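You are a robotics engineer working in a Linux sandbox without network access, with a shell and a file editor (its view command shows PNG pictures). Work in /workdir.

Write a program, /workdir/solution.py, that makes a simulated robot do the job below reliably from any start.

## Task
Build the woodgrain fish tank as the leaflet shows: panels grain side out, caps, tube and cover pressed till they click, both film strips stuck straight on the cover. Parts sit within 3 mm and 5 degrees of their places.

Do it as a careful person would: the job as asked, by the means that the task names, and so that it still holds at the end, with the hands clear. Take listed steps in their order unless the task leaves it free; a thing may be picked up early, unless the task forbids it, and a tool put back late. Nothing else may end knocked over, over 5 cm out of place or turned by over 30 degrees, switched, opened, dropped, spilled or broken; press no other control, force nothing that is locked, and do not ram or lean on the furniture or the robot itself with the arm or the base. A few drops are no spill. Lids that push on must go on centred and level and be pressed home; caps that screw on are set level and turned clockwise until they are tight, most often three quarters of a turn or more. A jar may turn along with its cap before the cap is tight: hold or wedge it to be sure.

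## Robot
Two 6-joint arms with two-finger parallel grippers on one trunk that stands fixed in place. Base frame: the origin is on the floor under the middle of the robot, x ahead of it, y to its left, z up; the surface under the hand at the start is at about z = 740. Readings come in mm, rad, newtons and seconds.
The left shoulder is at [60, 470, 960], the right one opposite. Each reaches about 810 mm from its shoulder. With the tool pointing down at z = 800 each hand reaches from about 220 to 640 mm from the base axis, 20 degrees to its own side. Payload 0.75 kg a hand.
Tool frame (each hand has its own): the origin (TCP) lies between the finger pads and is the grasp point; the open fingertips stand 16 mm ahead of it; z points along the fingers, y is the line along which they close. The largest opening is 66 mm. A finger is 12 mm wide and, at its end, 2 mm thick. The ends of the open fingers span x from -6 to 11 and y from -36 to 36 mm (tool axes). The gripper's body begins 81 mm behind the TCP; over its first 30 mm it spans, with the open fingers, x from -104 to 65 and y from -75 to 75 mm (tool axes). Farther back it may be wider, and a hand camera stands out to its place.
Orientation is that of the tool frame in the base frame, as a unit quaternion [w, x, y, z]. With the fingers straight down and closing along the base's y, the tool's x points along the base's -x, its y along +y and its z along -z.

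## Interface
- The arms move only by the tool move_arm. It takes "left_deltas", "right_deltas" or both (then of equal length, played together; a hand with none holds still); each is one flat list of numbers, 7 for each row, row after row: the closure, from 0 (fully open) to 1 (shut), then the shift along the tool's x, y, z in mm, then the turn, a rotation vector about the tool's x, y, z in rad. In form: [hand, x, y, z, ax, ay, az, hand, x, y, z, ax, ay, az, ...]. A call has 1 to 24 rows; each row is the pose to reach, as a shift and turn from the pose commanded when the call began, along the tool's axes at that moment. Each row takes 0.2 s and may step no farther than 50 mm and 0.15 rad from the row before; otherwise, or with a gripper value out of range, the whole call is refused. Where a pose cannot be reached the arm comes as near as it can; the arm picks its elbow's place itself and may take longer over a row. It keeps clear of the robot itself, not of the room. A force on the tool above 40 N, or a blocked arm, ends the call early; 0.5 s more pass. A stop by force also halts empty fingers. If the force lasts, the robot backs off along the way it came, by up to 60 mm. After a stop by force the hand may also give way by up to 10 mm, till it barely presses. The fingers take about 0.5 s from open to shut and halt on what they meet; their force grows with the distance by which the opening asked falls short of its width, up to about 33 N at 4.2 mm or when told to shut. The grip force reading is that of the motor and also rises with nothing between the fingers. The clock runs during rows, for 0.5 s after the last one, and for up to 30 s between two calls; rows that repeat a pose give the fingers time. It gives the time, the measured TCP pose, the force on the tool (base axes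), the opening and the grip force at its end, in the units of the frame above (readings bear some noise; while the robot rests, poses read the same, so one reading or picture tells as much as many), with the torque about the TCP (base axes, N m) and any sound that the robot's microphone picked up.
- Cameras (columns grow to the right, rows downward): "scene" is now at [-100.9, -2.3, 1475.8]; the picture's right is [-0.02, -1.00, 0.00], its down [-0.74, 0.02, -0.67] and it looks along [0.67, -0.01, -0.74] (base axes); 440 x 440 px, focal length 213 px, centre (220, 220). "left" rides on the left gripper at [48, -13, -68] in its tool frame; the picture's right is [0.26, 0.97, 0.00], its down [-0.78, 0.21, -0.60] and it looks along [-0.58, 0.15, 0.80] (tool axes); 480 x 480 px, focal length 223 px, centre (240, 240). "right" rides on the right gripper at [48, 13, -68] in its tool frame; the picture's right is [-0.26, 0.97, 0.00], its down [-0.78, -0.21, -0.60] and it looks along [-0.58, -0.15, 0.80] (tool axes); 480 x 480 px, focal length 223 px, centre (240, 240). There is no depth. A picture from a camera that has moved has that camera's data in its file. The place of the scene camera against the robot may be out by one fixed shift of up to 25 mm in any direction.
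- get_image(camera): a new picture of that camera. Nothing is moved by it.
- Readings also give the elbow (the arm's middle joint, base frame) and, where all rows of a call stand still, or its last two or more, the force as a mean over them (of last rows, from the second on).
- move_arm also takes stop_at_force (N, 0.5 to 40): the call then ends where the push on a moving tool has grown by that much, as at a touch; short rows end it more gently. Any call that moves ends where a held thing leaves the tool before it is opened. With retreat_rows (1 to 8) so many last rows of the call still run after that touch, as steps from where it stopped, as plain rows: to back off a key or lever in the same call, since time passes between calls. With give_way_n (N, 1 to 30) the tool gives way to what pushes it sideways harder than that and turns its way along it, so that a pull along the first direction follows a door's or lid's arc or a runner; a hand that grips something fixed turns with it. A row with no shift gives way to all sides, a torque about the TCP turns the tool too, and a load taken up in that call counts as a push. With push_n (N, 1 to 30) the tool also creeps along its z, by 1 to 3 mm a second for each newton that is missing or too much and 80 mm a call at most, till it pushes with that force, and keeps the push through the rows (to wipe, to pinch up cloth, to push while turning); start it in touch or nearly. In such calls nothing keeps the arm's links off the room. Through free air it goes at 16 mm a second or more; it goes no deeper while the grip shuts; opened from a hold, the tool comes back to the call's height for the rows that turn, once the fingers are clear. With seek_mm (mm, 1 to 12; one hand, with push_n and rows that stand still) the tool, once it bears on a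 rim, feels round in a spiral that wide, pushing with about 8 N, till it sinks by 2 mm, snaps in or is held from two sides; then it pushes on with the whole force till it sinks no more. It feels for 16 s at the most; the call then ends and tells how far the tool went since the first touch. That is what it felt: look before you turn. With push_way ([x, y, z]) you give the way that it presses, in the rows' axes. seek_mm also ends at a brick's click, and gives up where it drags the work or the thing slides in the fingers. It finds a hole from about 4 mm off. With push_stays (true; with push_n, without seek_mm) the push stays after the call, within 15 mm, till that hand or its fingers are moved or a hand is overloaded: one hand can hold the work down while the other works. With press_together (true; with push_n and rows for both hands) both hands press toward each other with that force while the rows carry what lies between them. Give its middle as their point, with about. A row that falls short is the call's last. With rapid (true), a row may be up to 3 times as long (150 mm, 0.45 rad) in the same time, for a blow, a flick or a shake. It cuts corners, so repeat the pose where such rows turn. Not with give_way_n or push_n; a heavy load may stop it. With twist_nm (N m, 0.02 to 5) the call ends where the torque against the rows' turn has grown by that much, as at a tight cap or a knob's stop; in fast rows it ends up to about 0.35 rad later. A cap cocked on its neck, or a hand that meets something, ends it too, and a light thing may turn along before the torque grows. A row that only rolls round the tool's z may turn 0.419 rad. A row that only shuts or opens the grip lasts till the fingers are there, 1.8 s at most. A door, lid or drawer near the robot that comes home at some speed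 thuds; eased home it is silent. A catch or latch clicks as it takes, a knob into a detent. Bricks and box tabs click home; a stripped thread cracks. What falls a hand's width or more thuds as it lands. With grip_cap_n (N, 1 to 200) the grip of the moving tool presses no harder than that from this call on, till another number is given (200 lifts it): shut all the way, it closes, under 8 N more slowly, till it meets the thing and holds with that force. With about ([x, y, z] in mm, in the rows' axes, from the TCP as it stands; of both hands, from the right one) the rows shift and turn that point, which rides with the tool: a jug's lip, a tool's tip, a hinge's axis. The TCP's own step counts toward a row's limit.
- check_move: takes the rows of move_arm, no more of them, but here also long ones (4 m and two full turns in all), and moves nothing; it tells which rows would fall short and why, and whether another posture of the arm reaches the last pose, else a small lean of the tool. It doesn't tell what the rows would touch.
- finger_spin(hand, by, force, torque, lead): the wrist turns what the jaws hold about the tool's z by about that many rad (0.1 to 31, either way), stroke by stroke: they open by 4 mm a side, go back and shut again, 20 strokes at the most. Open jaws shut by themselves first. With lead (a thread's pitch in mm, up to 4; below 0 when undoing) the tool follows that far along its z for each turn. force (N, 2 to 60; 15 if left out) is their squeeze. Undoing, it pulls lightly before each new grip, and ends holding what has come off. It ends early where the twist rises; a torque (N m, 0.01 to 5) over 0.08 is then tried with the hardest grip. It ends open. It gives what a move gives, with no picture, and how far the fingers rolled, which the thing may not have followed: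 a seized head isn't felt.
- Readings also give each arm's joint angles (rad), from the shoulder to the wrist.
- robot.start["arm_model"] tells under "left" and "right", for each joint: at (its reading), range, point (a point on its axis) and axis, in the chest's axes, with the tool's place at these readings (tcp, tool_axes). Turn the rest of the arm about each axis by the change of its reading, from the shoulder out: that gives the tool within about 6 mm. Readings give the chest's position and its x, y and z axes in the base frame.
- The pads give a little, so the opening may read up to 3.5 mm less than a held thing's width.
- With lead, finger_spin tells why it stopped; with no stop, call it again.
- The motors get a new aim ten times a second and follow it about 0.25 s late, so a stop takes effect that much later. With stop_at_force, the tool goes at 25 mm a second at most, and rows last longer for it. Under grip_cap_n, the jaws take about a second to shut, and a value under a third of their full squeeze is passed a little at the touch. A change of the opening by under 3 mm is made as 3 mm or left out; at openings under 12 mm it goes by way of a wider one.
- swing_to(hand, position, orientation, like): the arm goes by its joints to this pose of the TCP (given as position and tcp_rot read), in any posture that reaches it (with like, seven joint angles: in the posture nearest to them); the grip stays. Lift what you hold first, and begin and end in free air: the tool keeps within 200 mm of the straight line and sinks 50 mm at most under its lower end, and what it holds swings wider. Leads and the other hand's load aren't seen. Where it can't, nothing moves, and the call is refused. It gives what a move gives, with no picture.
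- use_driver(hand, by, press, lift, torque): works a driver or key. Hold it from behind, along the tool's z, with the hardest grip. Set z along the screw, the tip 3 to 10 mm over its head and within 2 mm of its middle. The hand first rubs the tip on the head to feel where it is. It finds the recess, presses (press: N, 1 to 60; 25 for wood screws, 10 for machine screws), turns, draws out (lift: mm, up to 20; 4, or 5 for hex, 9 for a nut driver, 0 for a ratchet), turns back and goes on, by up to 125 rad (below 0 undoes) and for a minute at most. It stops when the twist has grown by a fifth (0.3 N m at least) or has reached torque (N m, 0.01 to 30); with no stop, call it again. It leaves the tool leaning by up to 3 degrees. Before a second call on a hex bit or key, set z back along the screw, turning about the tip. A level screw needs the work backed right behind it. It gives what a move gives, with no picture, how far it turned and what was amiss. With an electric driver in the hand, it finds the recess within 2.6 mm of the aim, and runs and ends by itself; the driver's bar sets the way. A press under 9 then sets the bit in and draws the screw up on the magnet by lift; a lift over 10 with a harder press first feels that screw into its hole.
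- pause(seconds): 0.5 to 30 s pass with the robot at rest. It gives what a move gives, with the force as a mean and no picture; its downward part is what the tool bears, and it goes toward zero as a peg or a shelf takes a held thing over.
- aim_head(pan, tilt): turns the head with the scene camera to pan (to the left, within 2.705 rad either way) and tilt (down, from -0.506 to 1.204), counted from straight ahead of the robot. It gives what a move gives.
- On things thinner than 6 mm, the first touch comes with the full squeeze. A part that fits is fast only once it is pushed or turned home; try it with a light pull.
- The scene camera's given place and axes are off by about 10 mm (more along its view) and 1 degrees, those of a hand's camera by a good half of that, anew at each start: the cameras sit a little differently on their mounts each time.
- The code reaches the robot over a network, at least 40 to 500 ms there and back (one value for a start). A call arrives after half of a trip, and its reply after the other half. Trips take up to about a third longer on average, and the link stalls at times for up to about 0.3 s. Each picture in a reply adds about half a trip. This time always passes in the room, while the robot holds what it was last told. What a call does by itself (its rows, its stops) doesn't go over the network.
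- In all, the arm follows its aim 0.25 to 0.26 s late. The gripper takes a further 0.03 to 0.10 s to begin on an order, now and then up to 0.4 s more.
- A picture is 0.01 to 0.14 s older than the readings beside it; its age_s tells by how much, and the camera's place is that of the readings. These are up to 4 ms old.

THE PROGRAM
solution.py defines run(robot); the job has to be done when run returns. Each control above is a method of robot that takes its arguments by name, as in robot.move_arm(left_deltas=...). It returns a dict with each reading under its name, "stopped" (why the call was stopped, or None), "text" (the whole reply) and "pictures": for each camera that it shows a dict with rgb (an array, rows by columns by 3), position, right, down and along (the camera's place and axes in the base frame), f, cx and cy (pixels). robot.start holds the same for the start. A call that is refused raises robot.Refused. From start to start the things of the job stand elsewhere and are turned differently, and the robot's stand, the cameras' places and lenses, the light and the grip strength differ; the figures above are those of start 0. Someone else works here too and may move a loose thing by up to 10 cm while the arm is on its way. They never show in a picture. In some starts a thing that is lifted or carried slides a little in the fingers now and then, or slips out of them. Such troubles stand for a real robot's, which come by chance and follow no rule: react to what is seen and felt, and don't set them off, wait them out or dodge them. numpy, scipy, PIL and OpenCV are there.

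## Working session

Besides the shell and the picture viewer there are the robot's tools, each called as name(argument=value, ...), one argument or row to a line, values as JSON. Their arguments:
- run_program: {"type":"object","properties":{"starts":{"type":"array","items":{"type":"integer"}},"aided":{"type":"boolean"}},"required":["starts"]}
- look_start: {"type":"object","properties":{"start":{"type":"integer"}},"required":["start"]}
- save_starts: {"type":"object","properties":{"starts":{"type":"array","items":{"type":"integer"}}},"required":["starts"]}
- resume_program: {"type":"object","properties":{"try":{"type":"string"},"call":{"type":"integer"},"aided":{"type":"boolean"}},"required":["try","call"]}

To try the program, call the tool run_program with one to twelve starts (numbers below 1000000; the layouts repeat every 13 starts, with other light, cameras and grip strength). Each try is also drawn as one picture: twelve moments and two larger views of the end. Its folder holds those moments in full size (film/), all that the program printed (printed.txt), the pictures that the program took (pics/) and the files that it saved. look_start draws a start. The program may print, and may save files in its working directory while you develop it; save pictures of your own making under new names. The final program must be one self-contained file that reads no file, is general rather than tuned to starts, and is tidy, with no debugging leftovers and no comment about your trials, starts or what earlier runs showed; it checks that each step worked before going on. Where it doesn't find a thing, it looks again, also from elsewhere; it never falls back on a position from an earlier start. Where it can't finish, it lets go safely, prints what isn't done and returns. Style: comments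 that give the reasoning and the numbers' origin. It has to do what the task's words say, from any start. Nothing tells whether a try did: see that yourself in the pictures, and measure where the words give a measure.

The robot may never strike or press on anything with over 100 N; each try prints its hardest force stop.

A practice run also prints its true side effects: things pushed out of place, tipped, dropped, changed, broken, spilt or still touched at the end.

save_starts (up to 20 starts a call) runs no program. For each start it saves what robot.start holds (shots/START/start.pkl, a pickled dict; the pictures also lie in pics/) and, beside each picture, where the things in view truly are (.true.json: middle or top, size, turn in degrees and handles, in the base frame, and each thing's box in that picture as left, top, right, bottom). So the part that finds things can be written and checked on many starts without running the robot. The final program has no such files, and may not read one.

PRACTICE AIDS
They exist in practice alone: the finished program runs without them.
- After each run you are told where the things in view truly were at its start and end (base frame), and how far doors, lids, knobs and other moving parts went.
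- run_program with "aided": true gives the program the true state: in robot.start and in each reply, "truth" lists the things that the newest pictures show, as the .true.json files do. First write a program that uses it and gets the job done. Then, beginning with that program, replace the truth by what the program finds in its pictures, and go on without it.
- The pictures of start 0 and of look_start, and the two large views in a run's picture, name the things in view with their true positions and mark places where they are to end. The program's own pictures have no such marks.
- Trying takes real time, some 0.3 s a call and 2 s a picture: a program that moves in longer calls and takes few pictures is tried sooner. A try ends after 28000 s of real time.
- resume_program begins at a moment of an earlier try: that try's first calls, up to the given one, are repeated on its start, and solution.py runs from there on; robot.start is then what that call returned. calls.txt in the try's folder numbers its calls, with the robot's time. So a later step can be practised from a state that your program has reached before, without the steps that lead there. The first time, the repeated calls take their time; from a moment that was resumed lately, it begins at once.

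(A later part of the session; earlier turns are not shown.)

```bash
cd /workdir && cat src/40_arm.py src/45_bench.py
```

```text
# ----------------------------------------------------------------------------
# Moving the arms. Paths are lists of true joint angles; the errors of the
# readings and the joints' friction are added on the way to the command.
# ----------------------------------------------------------------------------

class Trouble(Exception):
    """A step went wrong in a way that a new look and a new plan may mend."""


def require(condition, complaint):
    if not condition:
        raise Trouble(complaint)


class Friction:
    """A joint stops short of its command by a bias (its load) plus half its dead band,
    signed by the way it came. A filter per joint learns both as the arm moves."""

    # Command less reading, in rad, for a stretched arm; the shoulder's shrinks with its load.
    TYPICAL = np.array([[0, 2.5], [-25, 21], [-5, 4], [0, 2], [-2.5, 2], [0, 2]]) * 1e-3
    SCATTER = 0.0025

    def __init__(self):
        self.state = self.TYPICAL.copy()
        self.drift = np.array([np.diag([0.002, 0.08 * half]) ** 2 for half in self.TYPICAL[:, 1]])
        self.cov = 9 * self.drift

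    @staticmethod
    def load(q):
        lever = UPPER_ARM[2] * np.sin(q[1]) + UPPER_ARM[0] * np.cos(q[1]) + FOREARM * np.sin(q[1] + q[2])
        return np.array([1, 0.25 + lever / 700, 1, 1, 1, 1])

    def lag(self, q, way=0):
        return (self.state[:, 0] + way * self.state[:, 1]) * self.load(q)

    def learn(self, q, lag, way, travel):
        self.cov += self.drift * min(travel + 0.03, 1.0)
        for j in np.flatnonzero(way):
            h = np.array([1, way[j]]) * self.load(q)[j]
            gain = self.cov[j] @ h / (h @ self.cov[j] @ h + self.SCATTER ** 2)
            self.state[j] += gain * (lag[j] - h @ self.state[j])
            self.cov[j] -= np.outer(gain, h @ self.cov[j])


OPEN, ROW_TIME = 66.0, 0.2
# The joints' ranges less a margin, cut short where the elbow or the wrist would come straight.
LIMITS = np.array([[-1.0, 2.0], [-1.0, 1.2], [0.45, 2.7], [-2.9, 2.9], [0.25, 2.12], [-2.97, 2.97]])
STIFFNESS = np.array([100, 350, 350, 60, 115, 30])  # N m / rad: read torque against command less reading
PARK = np.array([-0.35, -0.3, 1.9, 0, 1.54, 0])  # high up at the side, out of the scene camera's way


@functools.lru_cache(None)
def hand_points(side, opening):
    """Points all over a hand, and the room that each needs: none at the fingertips, 6 mm at the palm."""
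    fingers = [skin(finger_shape(sign)[:2], 4) + [0, sign * opening / 2, 0] for sign in (1, -1)]
    roots = [skin(finger_shape(sign)[2:], 10) + [0, sign * opening / 2, 0] for sign in (1, -1)]
    points = np.vstack([*fingers, *roots, skin(palm_shape(side), 13)])
    return points, np.minimum(0.08 * (16 - points[:, 2]), 6)


class Arm:
    def __init__(self, world, side):
        self.side, self.tool, self.friction = side, Tool(world, side), Friction()
        # The mount as the task gives it: 15 degrees round the tool, leaning in by 36.7 degrees.
        mount = turn(2, -15 * DEG * SIDE[side]) @ shift(49.2, 0, -68) @ turn(1, -36.7 * DEG) @ turn(2, 90 * DEG)
        self.camera = Node(world, side, self.tool, mount)
        self.camera.doubt([4, 4, 5, 0.5, 0.5, 0.5])
        self.fingers = [Fixture(world, "finger", self.tool, pieces=finger_shape(sign)) for sign in (1, -1)]
        self.limbs = [*self.fingers, Fixture(world, "palm", self.tool, pieces=palm_shape(side)),
                      Fixture(world, "forearm", self.tool, pieces=forearm_shape())]
        self.aim, self.opening, self.width, self.force = None, OPEN, OPEN, np.zeros(3)
        self.held = self.grasp = None

    def limb_frames(self, angles, opening):
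        forearm = shift(z=-HAND) @ turn(2, SIDE[self.side] * angles[5]) @ turn(1, -angles[4])
        return [shift(y=opening / 2), shift(y=-opening / 2), np.eye(4), forearm]

    def stand(self, joints, width):
        self.tool.moved_to(joints)
        self.width = width
        for limb, frame in zip(self.limbs, self.limb_frames(joints, width)):
            limb.local = frame

    def read(self, reply):
        self.stand(read_joints(self.side, reply), reply[self.side + "_width"])
        self.force = np.array(reply[self.side + "_force"])

    def feels(self, grasp):
        """Whether the shut fingers stand at the grasp's width; the pads give by up to 3.5 mm."""
        return max(grasp.width - 4.5, 0.3) < self.width < grasp.width + 2.5

    def pieces(self, angles, opening):
        pose = self.pose_at(angles)
        return [(piece, pose @ frame) for limb, frame in zip(self.limbs, self.limb_frames(angles, opening))
                for piece in limb.pieces]

    def cloud(self, angles, opening):
        """The hand and forearm as points with margins, in the tool's frame."""
        points, margins = hand_points(self.side, round(opening))
        bone = apply(self.limb_frames(angles, opening)[3], np.outer(np.linspace(0, -FOREARM, 8), EZ))
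        return np.vstack([points, bone]), np.r_[margins, np.full(len(bone), 50)]

    def strain(self, angles):
        """Grows as a joint nears its limit, and is infinite beyond."""
        readings = angles - self.tool.local[:6]
        room = np.minimum(readings - LIMITS[:, 0], LIMITS[:, 1] - readings)
        return np.where((room > 0).all(-1), 2 * np.exp(-room / 0.12).sum(-1), np.inf)

    def solve(self, pose):
        return inverse(self.side, inv(self.tool.origin) @ pose)

    def pose_at(self, angles):
        return self.tool.origin @ forward(self.side, angles)

    def line(self, *goals):
        """The path of straight moves through these poses."""
        poses = []
        for start, goal in zip((self.tool.pose, *goals), goals):
            way = untwist(inv(start) @ goal)
            count = int(max(np.linalg.norm(way[:3]) / 8, np.linalg.norm(way[3:]) / 0.08)) + 1
            poses += [start @ twist(way * (i + 1) / count) for i in range(count)]
        return list(self.solve(np.array(poses)))

    def reading_for(self, angles):
        return angles - self.tool.basis(angles - self.tool.local[:6]) @ self.tool.local

    def pushing(self, pose, force):
        """The command that bends the joints' springs so far that the hand, held at the pose, exerts the force."""
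        q = self.reading_for(self.solve(pose))
        torques = force @ jacobian(self.side, q, apply(forward(self.side, q), TIP))[:3] / 1000
        return q + self.friction.lag(q, np.clip(torques / 0.2, -1, 1)) + torques / STIFFNESS

    def rows(self, commands):
        origin = inv(forward(self.side, self.aim))
        return [float(value) for q in commands
                for value in (1 - self.opening / OPEN, *untwist(origin @ forward(self.side, q)))]


def strides(side, path):
    """The length of each step of a path. A radian of the hand's turn, or of any joint's,
    counts as 340 mm, as the limits for a row (50 mm, 0.15 rad) have it."""
    poses = [forward(side, q) for q in path]
    steps = np.array([untwist(inv(a) @ b) for a, b in zip(poses, poses[1:])])
    turns = np.maximum(np.linalg.norm(steps[:, 3:], axis=1), np.abs(np.diff(path, axis=0)).max(1))
    return np.maximum(np.linalg.norm(steps[:, :3], axis=1), 340 * turns) + 1e-6


def resample(path, places, ticks):
    return np.stack([np.interp(ticks, places, column) for column in path.T], 1)


class Rig:
    """The robot's two arms."""

    def __init__(self, robot, world):
        self.robot, self.clicks = robot, 0
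        self.arms = self.left, self.right = [Arm(world, side) for side in SIDE]
        self.take(robot.start)

    def other(self, arm):
        return self.right if arm is self.left else self.left

    def take(self, reply):
        for arm in self.arms:
            arm.read(reply)
        self.clicks += bool(re.search("heard:.*(snap|click)", reply["text"]))
        return reply

    def swing(self, arm, angles):
        """The one move to an absolute pose; after it the commanded pose is known."""
        pose = forward(arm.side, angles)
        self.take(self.robot.swing_to(hand=arm.side, position=pose[:3, 3].tolist(),
                                      orientation=np.roll(Rotation.from_matrix(pose[:3, :3]).as_quat(), 1).tolist(),
                                      like=np.insert(angles, 2, 0).tolist()))
        arm.aim = angles

    def command(self, tracks, **options):
        """Plays equally long lists of commanded joint angles, with rows put in where a step
        is too long for one. Tells whether they ran to their end."""
        tracks = {arm: np.array([arm.aim, *track]) for arm, track in tracks.items()}
        splits = np.max([strides(arm.side, track) for arm, track in tracks.items()], 0) // 47 + 1
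        ticks = np.concatenate([i + np.arange(1, n + 1) / n for i, n in enumerate(splits)])
        for first in range(0, len(ticks), 24):
            batch = {arm: resample(track, np.arange(len(track)), ticks[first:first + 24]) for arm, track in tracks.items()}
            rows = {arm.side + "_deltas": arm.rows(track) for arm, track in batch.items()}
            reply = self.take(self.robot.move_arm(**rows, **options))
            cut_short = reply["stopped"] or "out of reach" in reply["text"]
            for arm, track in batch.items():
                arm.aim = arm.tool.joints if cut_short else track[-1]
            if cut_short:
                return False
        return True

    def follow(self, paths, speed=210.0, free=True, **options):
        """Moves arms along their paths, point by point together (mm/s). `free` says that they touch nothing.

        The last command is held for two rows while the joints catch up, and then put in the
        middle of the dead band, where they stay put instead of creeping on."""
        paths = {arm: np.array([arm.tool.angles, *path]) for arm, path in paths.items()}
        places = np.r_[0, np.cumsum(np.max([strides(arm.side, path) for arm, path in paths.items()], 0))]
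        count = int(places[-1] / (ROW_TIME * speed)) + 1
        tracks, wanted = {}, {}
        for arm, path in paths.items():
            angles = resample(path, places, np.linspace(0, places[-1], count + 1))
            wanted[arm] = np.array([arm.reading_for(q) for q in angles])
            ways = np.clip(np.diff(wanted[arm], axis=0) * count / 0.001, -1, 1)
            track = [q + arm.friction.lag(q, way) for q, way in zip(wanted[arm][1:], ways)]
            tracks[arm] = track + [track[-1]] * 2 + [wanted[arm][-1] + arm.friction.lag(wanted[arm][-1])]
        done = self.command(tracks, **options)
        if done and free:
            for arm, q in wanted.items():
                way = np.sign(q[-1] - q[-2]) * (np.abs(q[-1] - q[-2]) * count > Friction.SCATTER)
                arm.friction.learn(q[-1], tracks[arm][-2] - arm.tool.joints, way, np.abs(q[-1] - q[0]).max())
        return done

    def grip(self, openings, **options):
        if any(arm.opening != opening for arm, opening in openings.items()):
            for arm, opening in openings.items():
                arm.opening = opening
            self.command({arm: [arm.aim] * 4 for arm in openings}, **options)


# ----------------------------------------------------------------------------
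# The kit: how each part can lie and be gripped, and where it belongs.
# ----------------------------------------------------------------------------

# The tool's pose on the part, the width gripped, the opening to come with, and a penalty.
Grasp = collections.namedtuple("Grasp", "pose width opening penalty")

TILTS = np.arange(-60, 61, 7.5) * DEG
# The corners of a fingertip (pad and blade) and the spot of the pad that does the holding.
TIP_CORNERS, TIP = np.array([[-6, 0, 16], [6, 0, 16], [11, 0, 13.5]]), np.array([0, 0, 9.0])


def pinches(point, closing, width, play, penalty=0.0, down=-EZ):
    """Grasps at every tilt about the closing line and with the hand either way round.
    The pads lie over the point, and the fingertips reach just as far down as it."""
    grasps = []
    for sign, tilt in itertools.product((1, -1), TILTS):
        pose = np.eye(4)
        pose[:3, :3] = np.column_stack([np.cross(sign * closing, down), sign * closing, down])
        pose = pose @ turn(1, tilt)
        reach = ((TIP_CORNERS - TIP) @ pose[:3, :3].T @ down).max()
        pose[:3, 3] = point - reach * down - pose[:3, :3] @ TIP
        grasps.append(Grasp(pose, width, min(width + 2 * play, OPEN), penalty + 0.6 * tilt ** 2))
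    return grasps


def turned(rest, first, last, step=5):
    return [turn(2, yaw * DEG) @ rest for yaw in range(first, last, step)]


ANY_WAY, EITHER_END = turned(np.eye(4), 0, 360), turned(np.eye(4), -90, 90)


class Part(Node):
    """A loose thing. `rests` are the poses in which it can lie on a flat top; lifted by `rise`,
    it is clear of its holder or seat, and an empty hand is clear of it."""

    def __init__(self, world, name, pieces, rests, grasps=(), round_about=None, rise=45.0):
        super().__init__(world, name, world.board, pieces=pieces)
        self.grasps, self.rests, self.round_about, self.rise = list(grasps), rests, round_about, rise
        corners = np.vstack([piece.points for piece in pieces])
        self.middle, self.radius = (corners.min(0) + corners.max(0)) / 2, np.linalg.norm(np.ptp(corners, axis=0)) / 2
        self.small, self.skin = self.radius < 50, skin(pieces, max(self.radius / 25, 3))
        self.found = self.seated = False

    @property
    def group(self):
        """The part and all that is built on it."""
        return [part for part in self.world.parts if part.rides_on(self)]

    def mark(self, found):
        for part in self.group:
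            part.found = found

    def unsettle(self, mm):
        """It may have slid by about so much: between the pads, or on what it stands on."""
        if self.hand:
            self.doubt(mm * np.array([1, 0.1, 1, 0.2, 2, 0.2]), inv(self.local) @ shift(*TIP))
        else:
            self.doubt(mm * np.array([1, 1, 0.1, 0.05, 0.05, 0.5]), inv(self.pose) @ shift(*self.pose[:3, 3]))


def make_panel(world, length):
    # By its faces anywhere along the top; one that lies flat, across its edges.
    places = np.arange(-90, 91, 15.0)
    places = places[np.abs(places) < length / 2 - 10]
    grasps = [g for y in places for g in pinches([0, y, 19], EX, 4, 6, (y / 60) ** 2)]
    grasps += [g for y in places[::2] for s in (-1, 1) for g in pinches([1.5 * s, y, 20], EZ, 40, 8, 3, s * EX)]
    rests = [rest for s in (-1, 1) for rest in turned(shift(z=2) @ turn(1, s * np.pi / 2) @ shift(z=-20), -90, 90)]
    return Part(world, "long panel" if length > 150 else "short panel", panel_shape(length), rests, grasps, rise=62)


def make_cap(world):
    ways = [turn(2, a)[:3, 0] for a in np.arange(0, 180, 15) * DEG]
    grasps = [g for closing in ways for g in pinches([0, 0, 2], closing, 15, 5)]
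    # Where room is short, it is taken higher up and with less play.
    grasps += [g for closing in ways for g in pinches([0, 0, 5], closing, 15, 3, 1.5)]
    # One that lies on its side, with its x down, is taken from there.
    grasps += pinches([3, 0, 8], EY, 15, 5, 0.5, EX)
    rests = [np.eye(4), *turned(shift(-9, 0, 7.6) @ turn(1, np.pi / 2), 0, 360, 45)]
    return Part(world, "cap", cap_shape(), rests, grasps, 2)


SIGHTS = 14  # the filter keeps track of where so many past pictures were taken from


class Bench(World):
    """The green board and all that stands on or round it."""

    def __init__(self):
        super().__init__()
        self.board = Node(self, "board", pieces=board_shape())
        self.viewpoints = itertools.cycle([Node(self, "viewpoint") for _ in range(SIGHTS)])
        self.platform = Fixture(self, "platform", pieces=platform_shape())
        self.table = Fixture(self, "table", self.board, pieces=table_shape())
        self.rack = Fixture(self, "rack", self.board, shift(-68, 280), rack_shape())
        self.block = Fixture(self, "block", self.board, shift(-107.5, 0), block_shape())
        self.rest = Fixture(self, "rest", self.board, shift(-110, -300), rest_shape())

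        self.plinth = Part(self, "plinth", plinth_shape(), EITHER_END, [
            g for x, y in POSTS for closing in (EX, EY)
            for g in pinches([x, y, 24] - 3 * np.sign([x, y, 0]) * closing, closing, 18, 8)])
        self.panels = [make_panel(self, length) for length in (121, 121, 201, 201)]
        self.caps = [make_cap(self) for _ in POSTS]
        self.tank = Part(self, "tank", tank_shape(), EITHER_END,
                         [g for x in span(58.5) for g in pinches([x, 0, 92], EX, 3, 9)], rise=75)
        self.hood = Part(self, "hood", hood_shape(), ANY_WAY,
                         pinches([HANDLE, 0, 11], EX, 12, 7) + pinches([HANDLE, 0, 11], EY, 44, 8, 1.0))
        self.tube = Part(self, "tube", tube_shape(), turned(shift(z=8), -90, 90),
                         [g for y in range(-30, 31, 15) for g in pinches([0, y, -6.5], EX, 15, 6, (y / 30) ** 2)], 1)
        self.cover = Part(self, "cover", cover_shape(), ANY_WAY,
                          [g for y in range(-45, 46, 15) for g in pinches([0, y, 1.5], EX, 56, 5, (y / 30) ** 2)])
        self.strips = [Part(self, "film strip", strip_shape(), turned(shift(z=24.5), -90, 90)) for _ in range(2)]
        self.leaflet = Part(self, "leaflet", leaflet_shape(), turned(np.eye(4), -40, 41))
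        # Of things of one colour the larger comes first, as the smaller would fit into its outline.
        self.parts = [self.leaflet, self.plinth, self.hood, self.cover, self.tank,
                      *self.panels[::-1], *self.strips, self.tube, *self.caps]

        # What lies in a holder is first expected there; the panels lean 5 degrees in their slots.
        homes = [(panel, self.rack, shift(x, 0, 8) @ turn(1, -5 * DEG), [1, 2, 0.3, 0.1, 2, 0.3])
                 for panel, x in zip(self.panels, RACK_SLOTS)]
        homes += [(strip, self.block, shift(x, 0, 24.5), [1, 1, 0.5, 0.1, 0.1, 0.5])
                  for strip, x in zip(self.strips, span(27.5))]
        homes += [(self.tube, self.rest, shift(z=19), [1, 2, 0.5, 0.1, 0, 0.3])]
        for part, holder, local, sigmas in homes:
            part.put(holder, local, sigmas)
            part.found = True

    def bodies(self):
        return [self.board] + [part for part in self.parts if part.found]

    def floor(self, x, y):
        """The height of the broad top, if any, on which a small thing would come to lie."""
        height = ground(x, y)
        for body, which in ((self.rack, 0), (self.block, 0), (self.plinth, 0), (self.hood, 1)):
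            if body.found:
                slab, frame = body.pieces[which], inv(self.board.pose) @ body.pose
                low, high = slab.points.min(0), slab.points.max(0)
                places = apply(inv(frame), np.stack([x, y, height], -1))
                over = ((places > low) & (places < high))[..., :2].all(-1)
                height = np.where(over, height + high[2] - places[..., 2], height)
        return height


def ground(x, y):
    """The height of the board, or of the table beside it."""
    return np.where((np.abs(x) < BOARD[0]) & (np.abs(y) < BOARD[1]), 0.0, TABLE)
```

```bash
cd /workdir && cat src/50_find.py src/55_plan.py
```

```text
# ----------------------------------------------------------------------------
# Finding things anew, by colour. This gives a pose to a few millimetres, near
# enough for the edges to take over.
# ----------------------------------------------------------------------------

CAST = 0.4  # how far a camera's colour cast may shift a hue


def likeness(tones, colour, slack=0.0):
    """From 0 to 1. Shade and glare change a surface's brightness by a factor of about 1.6."""
    miss = tones - TONES[colour]
    return np.exp(-0.5 * ((miss[..., 0] / 0.5) ** 2 + (miss[..., 1:] ** 2).sum(-1) / (SPREADS[colour] + slack) ** 2))


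def find_board(bench, view):
    """The board is the green rectangle of its size on the table (z = 740 by the task)."""
    cell, height = 5.0, 740 - TABLE
    x, y = np.meshgrid(np.arange(100, 900, cell), np.arange(-750, 750, cell), indexing="ij")
    size = np.rint(2 * BOARD / cell).astype(int)

    def within(values, more):
        return ndimage.uniform_filter(values, size + more) * np.prod(size + more)

    options = []
    for yaw in np.arange(-15, 16, 1.5) * DEG:
        frame = shift(500, 0, height) @ turn(2, yaw) @ shift(-500)
        tones = tone(view.colours(view.pixels(apply(inv(view.camera.pose) @ frame, np.stack([x, y, 0 * x], -1)))))
        green = likeness(tones, COLOUR["board"], CAST) - likeness(tones, COLOUR["table"], CAST)
        # The rim counts most: the middle is covered with things, and the table shows all round.
        score = 2 * within(green, 0) - 0.8 * within(green, -12) - within(green, 10)
        best = np.unravel_index(score.argmax(), score.shape)
        options.append((score[best], frame @ shift(x[best], y[best])))
    bench.board.put(None, max(options, key=lambda option: option[0])[1], [30, 30, 4, 0.2, 0.2, 2])


class Sight:
    """A view kept for later, pinned to the board, with what the known things should show in it."""

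    STEP = 2

    def __init__(self, bench, view):
        self.view = copy.copy(view)
        self.view.camera = next(bench.viewpoints)
        self.view.camera.put(view.camera, np.eye(4), np.zeros(6))
        self.view.camera.hand_to(bench.board)
        self.view.hands = [(piece, inv(view.camera.pose) @ body.pose)
                           for body in bench.solids() if body.hand for piece in body.pieces]
        self.grid = np.stack(np.meshgrid(*[np.arange(0.0, view.size, self.STEP)] * 2), -1)
        self.predict(bench)
        tones = tone(view.colours(self.grid))
        plain = np.isfinite(self.depth) & np.isin(self.colour, [COLOUR["board"], COLOUR["table"]])
        self.tones = tones - np.median((tones - TONES[self.colour])[plain], 0)

    def predict(self, bench):
        self.depth, self.colour = np.full(self.grid.shape[:2], np.inf), np.zeros(self.grid.shape[:2], int)
        self.draw(self.view.hands)
        for body in bench.solids():
            if not body.hand:
                self.add(body)

    def add(self, body):
        self.draw([(piece, inv(self.view.camera.pose) @ body.pose) for piece in body.pieces])

    def draw(self, placed):
        depth, colour = (a.reshape(self.depth.shape) for a in cast(self.view, placed, self.grid.reshape(-1, 2)))
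        self.depth, self.colour = np.minimum(depth, self.depth), np.where(depth < self.depth, colour, self.colour)

    def votes(self, colours):
        """Per pixel: 1 for one of these colours that no known thing accounts for, -0.5 for any other."""
        match = np.max([likeness(self.tones, colour) for colour in colours], 0)
        known = np.maximum(likeness(self.tones, self.colour), likeness(self.tones, COLOUR["table"]))
        return np.where(match > 0.08, match > 2 * known, -0.5)

    def gather(self, votes, points, radius):
        """The votes for points (in the board's frame) on a thing of that radius. Hidden points
        get none, and a thing that would be under 24 pixels across gets fewer."""
        points = apply(inv(self.view.camera.local), points)
        pixels, depth = self.view.pixels(points), np.maximum(points[..., 2], 1)
        u, v = np.moveaxis(np.clip(np.rint(pixels / self.STEP), 0, len(votes) - 1).astype(int), -1, 0)
        weight = np.minimum(radius * self.view.f / depth / 12, 1) ** 3
        return votes[v, u] * weight * (self.view.inside(pixels) & (self.depth[v, u] > depth - 6))


def settle(part, pose):
    """A large thing that reaches over the board's edge tips till it lies as low as it can."""
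    if part.small:
        return pose
    x, y, z = apply(pose, part.skin).T
    levers = np.stack([np.ones_like(x), y - pose[1, 3], pose[0, 3] - x], 1)
    rise, about_x, about_y = linprog([1, 0, 0], -levers, z - ground(x, y), bounds=[span(-TABLE), span(0.15), span(0.15)]).x
    return shift(*pose[:3, 3]) @ twist([0, 0, rise, about_x, about_y, 0]) @ shift(*-pose[:3, 3]) @ pose


def likely_poses(part, sights):
    """The poses at rest in which the part's surface gathers most votes from all sights:
    for each of the best few places, a list of the ways in which it may lie there."""
    cell = float(np.clip(part.radius / 30, 3, 10))
    x, y = np.meshgrid(np.arange(-190, 430, cell), np.arange(-600, 520, cell), indexing="ij")
    shown = {body: [piece for piece in body.pieces if not piece.glass] for body in part.group}
    colours = {colour for pieces in shown.values() for piece in pieces for colour in piece.colours} - {COLOUR["unknown"]}
    votes = [sight.votes(colours) for sight in sights]
    points = np.vstack([apply(inv(part.pose) @ body.pose, skin(pieces, max(part.radius / 12, 3)))
                        for body, pieces in shown.items()])
    floor = ground(x, y)
    if part.small:
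        # Its outline is blurred into what lies round it, so only its core counts.
        floor, points = part.world.floor(x, y), part.middle + 0.65 * (points - part.middle)

    @functools.lru_cache(None)
    def layer(level):
        places = np.stack([x, y, floor + level * cell], -1)
        return sum(sight.gather(vote, places, part.radius) for sight, vote in zip(sights, votes)).astype(np.float32)

    rim = int(1.5 * part.radius / cell) + 2
    totals = np.zeros((len(part.rests), *np.add(x.shape, 2 * rim)), np.float32)
    for rest, total in zip(part.rests, totals):
        for i, j, level in np.rint(apply(rest, points) / cell).astype(int):
            total[rim - i:rim - i + x.shape[0], rim - j:rim - j + x.shape[1]] += layer(level)
    totals = totals[:, rim:-rim, rim:-rim] / len(points)
    best = totals.max(0)
    for _ in range(4):
        near = np.hypot(x - x.flat[best.argmax()], y - y.flat[best.argmax()]) < 10 + part.radius / 2
        places, scores = np.stack([x[near], y[near], floor[near]], 1), totals[:, near]
        poses = []
        for k in np.argsort(-scores.max(1)):
            pose = shift(*places[scores[k].argmax()]) @ part.rests[k]
            if scores[k].max() > scores.max() - 0.6 and all(np.trace(pose[:3, :3].T @ other[:3, :3]) < 2.6 for other in poses):
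                poses.append(pose)
        yield [settle(part, pose) for pose in poses[:9]]
        best[near] = -np.inf


def tally(supports):
    """The share of found edge points among several supports, and their number."""
    shares, counts = np.array([(0, 0), *supports], float).T
    return shares @ counts / max(counts.sum(), 1), counts.sum()


def try_poses(part, poses, sights):
    """Fits the part's edges from each pose and keeps the best, if the sights bear it out."""
    bench, group, results = part.world, part.group, []
    saved = bench.save()
    part.mark(True)
    sigmas = [3, 3, 0.7, 0.5, 0.5, 20] if part.small else [5, 5, 3, 2.5, 2.5, 4]
    for pose in poses:
        bench.restore(saved)
        part.put(bench.board, pose, sigmas, inv(pose) @ shift(*apply(pose, part.middle)))
        views = sorted((sight.view for sight in sights), key=lambda view: -len(bench.marks(view, group).owner))
        for view in views[:4]:
            bench.fit(view, group)
        share, count = tally(support for view in views[:4] for support in bench.support(view, group).values())
        # Where it is a close call, a thing more likely stands than lies.
        results.append((share + 0.05 * pose[2, 2], share, count, bench.save(), views[4:]))
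    _, share, count, fitted, unused = max(results, key=lambda result: result[0])
    part.mark(share > 0.72 and count > 12)
    bench.restore(fitted if part.found else saved)
    for view in unused if part.found else ():
        bench.fit(view, group)
    return part.found


def find(part, sights):
    """Tries the part where it last was, if that is known, and then wherever its colour shows."""
    board = part.world.board
    if part is part.world.leaflet:
        # It only has to be kept clear of; its colour places it well enough for that.
        part.put(board, next(likely_poses(part, sights))[0], np.zeros(6))
        part.mark(True)
    else:
        last = [] if part.small or np.allclose(part.local, np.eye(4)) else [[inv(board.pose) @ part.pose]]
        any(try_poses(part, poses, sights) for poses in itertools.chain(last, likely_poses(part, sights)))
    for sight, body in itertools.product(sights, part.group if part.found else ()):
        sight.add(body)


# ----------------------------------------------------------------------------
# Planning: clear ways, good viewpoints, and which hand takes a part how.
# ----------------------------------------------------------------------------

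class Room:
    """All that stands in a hand's way, as (piece, pose) pairs. A plan once made is checked
    with less `care`, so that a millimetre's correction doesn't overthrow it."""

    def __init__(self, placed, care=1.0):
        self.care = care
        corners = [apply(T, piece.points) for piece, T in placed]
        self.low, self.high = np.array([c.min(0) for c in corners]), np.array([c.max(0) for c in corners])
        self.planes = [np.c_[piece.normals, piece.offsets] @ inv(T) for piece, T in placed]

    def admits(self, pose, points, margins):
        points = apply(pose, points)
        margins = np.broadcast_to(margins, len(points))
        low, high = points - margins[:, None], points + margins[:, None]
        for k in np.flatnonzero(((self.low < high.max(0)) & (self.high > low.min(0))).all(1)):
            near = ((self.low[k] < high) & (self.high[k] > low)).all(1)
            if ((points[near] @ self.planes[k][:, :3].T + self.planes[k][:, 3]).max(1) < margins[near]).any():
                return False
        return True

    def admits_arm(self, arm, angles, opening, extra=0.0):
        points, margins = arm.cloud(angles, opening)
        return np.isfinite(arm.strain(angles)) and self.admits(arm.pose_at(angles), points, self.care * margins + extra)


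def standing(bench, without=None):
    """The pieces of all that no hand carries."""
    return [(piece, pose) for body in bench.solids() if not body.hand and not body.rides_on(without)
            for pose in [body.pose] for piece in body.pieces]


def carried(bench, arm):
    return [(piece, body.pose) for body in bench.solids() if body.hand is arm.tool for piece in body.pieces]


def clear_path(arm, goal, room):
    """The shortest of a few paths up, over and down, by the joints, that keeps clear; else a detour.

    The margin grows with the distance from the ends, as the arm cuts corners on its way."""
    def lifts(q):
        tucked = np.where([0, 1, 1, 0, 0, 0], PARK, q)
        return [q, q - [0, 0.1, 0, 0, 0, 0], q - [0, 0.25, 0, 0, 0, 0], (q + tucked) / 2, tucked]

    def length(corners):
        return np.linalg.norm(np.diff(corners, axis=0) * [1, 1, 0.6, 0.3, 0.3, 0.2], axis=1).sum()

    def passes(q, margin):
        points, margins = arm.cloud(q, arm.width)
        pose = arm.pose_at(q)
        return room.admits(pose, points, margins + margin) and (
            not arm.held or room.admits(pose @ arm.held.local, arm.held.skin, margin))

    def detours(q):
        options = q + arm.tool.world.random.normal(size=(40, 6)) * 0.25 - [0.1, 0.1, 0, 0, 0, 0]
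        return itertools.islice((q for q in options if np.isfinite(arm.strain(q)) and passes(q, 22)), 12)

    def candidates():
        yield from sorted(([start, a, b, goal] for a in lifts(start) for b in lifts(goal)), key=length)
        yield from ([start, a, lifts(a)[-1], lifts(goal)[-1], goal] for a in detours(start))
        yield from ([start, lifts(start)[-1], lifts(b)[-1], b, goal] for b in detours(goal))

    start = arm.tool.angles
    for corners in candidates():
        fine = np.vstack([np.linspace(a, b, 8) for a, b in zip(corners, corners[1:])])
        places = np.r_[0, np.cumsum(strides(arm.side, fine))]
        ticks = np.linspace(0, places[-1], int(places[-1] / 15) + 2)[1:]
        path = resample(fine, places, ticks)
        margins = np.minimum(0.2 * np.minimum(ticks, places[-1] - ticks), 22)
        if all(passes(path[i], margins[i]) for i in np.argsort(-margins)[:-1]):
            return list(path)
    return None


def uncertainty(part, other, cov):
    """How unsure the part's place on another thing is, in mm, in the worst direction at its ends."""
    ends = apply(part.pose, [part.skin.min(0), part.skin.max(0)])
    gain = part.gain() - other.gain()
    G = np.vstack([gain[:3] + np.cross(gain[3:].T, end).T for end in ends])
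    return np.sqrt(np.linalg.eigvalsh(G @ cov @ G.T)[-1] / 2)


def best_viewpoint(arm, room, part, other, lens):
    """Joint angles at which the arm's camera tells most about where the part is on the other thing."""
    bench, count = part.world, 4000
    focus = apply(part.pose, part.middle) - [0, 0, 15]
    draw = functools.partial(bench.random.uniform, size=count)
    poses = np.tile(np.eye(4), (count, 1, 1))
    poses[:, :3, :3] = Rotation.from_euler("ZYX", np.c_[draw(-3.2, 3.2), draw(2.2, 3.6), draw(-0.7, 0.7)]).as_matrix()
    # The fingers leave the upper half of the picture free.
    spots = unit(np.c_[draw(-0.3, 0.3), draw(-0.6, 0), np.ones(count)]) * draw(130, 300)[:, None]
    poses[:, :3, 3] = focus - np.einsum("nij,nj->ni", poses[:, :3, :3], apply(arm.camera.local, spots))
    options = arm.solve(poses)
    options = (q for q in options[arm.strain(options) < 1] if room.admits_arm(arm, q, OPEN, 25))

    def doubt_left(angles):
        saved, joints, width = bench.save(), arm.tool.joints, arm.width
        arm.stand(arm.reading_for(angles), OPEN)
        # The picture has to show both, not lean on what is thought to be known of either.
        for body in (part, bench.plinth):
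            body.doubt([3, 3, 2, 0.5, 0.5, 1])
        marks = bench.marks(lens, [body for body in bench.bodies() if body is part or body.rides_on(bench.plinth)])
        H = marks.slopes()[marks.sure] / 1.2
        left = uncertainty(part, other, np.linalg.solve(np.eye(len(bench.cov)) + bench.cov @ (H.T @ H), bench.cov))
        arm.stand(joints, width)
        bench.restore(saved)
        return left

    return min(itertools.islice(options, 30), key=doubt_left, default=None)


def way_out(arm, part, pose, grasp, room):
    """Shifts that take the hand, with or without the part, from a grasp into free air:
    straight up or, for a small part under something, out from under it first."""
    tool = pose @ grasp.pose
    back = -30 * unit(tool[:3, 2] * [1, 1, 0]) + 2 * EZ
    for shifts in [[part.rise * EZ]] + [[back, back + part.rise * EZ]] * int(part.small):
        steps = [shift(*s) for a, b in zip([0 * EZ] + shifts, shifts) for s in np.linspace(a, b, 4)]
        if (all(room.admits_arm(arm, arm.solve(step @ tool), grasp.opening + 2 * room.care) for step in steps)
                and not (part.small and not all(room.admits(step @ pose, part.middle[None], 7) for step in steps[1:]))):
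            return shifts
    return None


class Holds:
    """The ways to hold a part at some poses, with their costs. Reach is worked out for all
    at once; whether there is room for the hand, only for those that come into question."""

    def __init__(self, part, hands, poses, room):
        self.part, self.hands, self.poses, self.room, self.checked = part, hands, poses, room, {}
        self.costs = np.zeros((len(poses), len(hands)))
        for arm in {arm for arm, _ in hands}:
            own = [k for k, hand in enumerate(hands) if hand[0] is arm]
            tools = np.array(poses)[:, None] @ np.array([hands[k][1].pose for k in own])
            self.costs[:, own] = np.maximum(*(arm.strain(arm.solve(shift(z=z) @ tools)) for z in (0, part.rise)))
        self.costs += [grasp.penalty / 2 for _, grasp in hands]

    def has_room(self, i, k):
        arm, grasp = self.hands[k]
        key = arm, (self.poses[i] @ grasp.pose).round(2).tobytes()
        if key not in self.checked:
            self.checked[key] = way_out(arm, self.part, self.poses[i], grasp, self.room) is not None
        if not self.checked[key]:
            self.costs[i, k] = np.inf
        return self.checked[key]


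# One hand's carrying of a part to a pose.
Leg = collections.namedtuple("Leg", "cost arm grasp start goal")


def legs(starts, goals):
    """The possible legs between two sets of holds, the cheapest first."""
    unused = np.zeros(len(starts.hands))
    while True:
        costs = starts.costs.min(0) + goals.costs.min(0) + unused
        k = costs.argmin()
        i, j = starts.costs[:, k].argmin(), goals.costs[:, k].argmin()
        if np.isinf(costs[k]):
            return
        if starts.has_room(i, k) and goals.has_room(j, k):
            unused[k] = np.inf
            yield Leg(costs[k], *starts.hands[k], starts.poses[i], goals.poses[j])


def free_spots(part, room):
    """Places on the board, with room round them, where a part can be set down to be gripped anew."""
    bench = part.world
    if part in bench.panels or part is bench.tube:
        return  # they would fall over or roll
    for x, y in itertools.product(range(-120, 121, 40), range(-360, 361, 40)):
        spot = bench.board.pose @ shift(x, y)
        if not part.small:
            poses = [spot @ pose for pose in turned(np.eye(4), 0, 360, 30)]
            yield from ([pose] for pose in poses if room.admits(pose @ shift(z=9), part.skin, 8))
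        elif abs(y) < 210 and room.admits(spot, [[0, 0, 23]], 22):
            if part.pose[2, 2] < 0.5:
                yield from ([spot @ rest] for rest in part.rests[1:])
            yield [spot @ pose for pose in turned(np.eye(4), 0, 360, 15)]


def meeting_spots(part):
    """Poses in the air between the arms at which one hand may pass a part to the other."""
    if part in part.world.panels or part is part.world.tube:
        for y, yaw, roll in itertools.product((-80, 80), range(0, 360, 30), (0, -45, 45)):
            yield [shift(380, y, 950) @ turn(2, yaw * DEG) @ turn(1, roll * DEG)]


def hands_pass(first, second, rise):
    """Whether the taking hand can come in beside the giving one, and that one then draw back."""
    def angles(leg, back):
        return leg.arm.solve(first.goal @ leg.grasp.pose @ shift(z=-back))

    return np.isfinite(first.arm.strain(angles(first, rise))) and all(
        Room(first.arm.pieces(angles(first, a), first.grasp.opening)).admits_arm(second.arm, angles(second, b), 40, 20)
        for a, b in ((0, 0), (0, rise), (rise, 0)))


def plan_route(part, goals, arms, regrip):
    """The best single leg from where the part is to one of the goals; with `regrip`, the best two."""
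    room = Room(standing(part.world, part), 0.3 if part.hand else 1)
    any_hand = [(arm, grasp) for arm in arms for grasp in part.grasps]
    first_hand = [(arm, arm.grasp._replace(pose=inv(part.local))) for arm in arms if arm.held is part] or any_hand
    here = Holds(part, first_hand, [part.pose], room)
    if part.hand:
        here.costs[:], here.has_room = 0, lambda i, k: True
    if not regrip:
        return list(itertools.islice(legs(here, Holds(part, first_hand, goals, room)), 1))

    there, routes = Holds(part, any_hand, goals, room), []
    for spots, meeting in ((free_spots(part, room), False), (meeting_spots(part), True)):
        for spot in spots:
            tries = 6 if meeting else 1
            seconds = list(itertools.islice(legs(Holds(part, any_hand, spot[:1], room), there), tries))
            firsts = itertools.islice(legs(here, Holds(part, first_hand, spot, room)), tries) if seconds else []
            routes += [[a, b] for a in firsts for b in seconds
                       if not meeting or (a.arm is not b.arm and hands_pass(a, b, part.rise))]
    return min(routes, key=lambda route: route[0].cost + route[1].cost, default=None)
```

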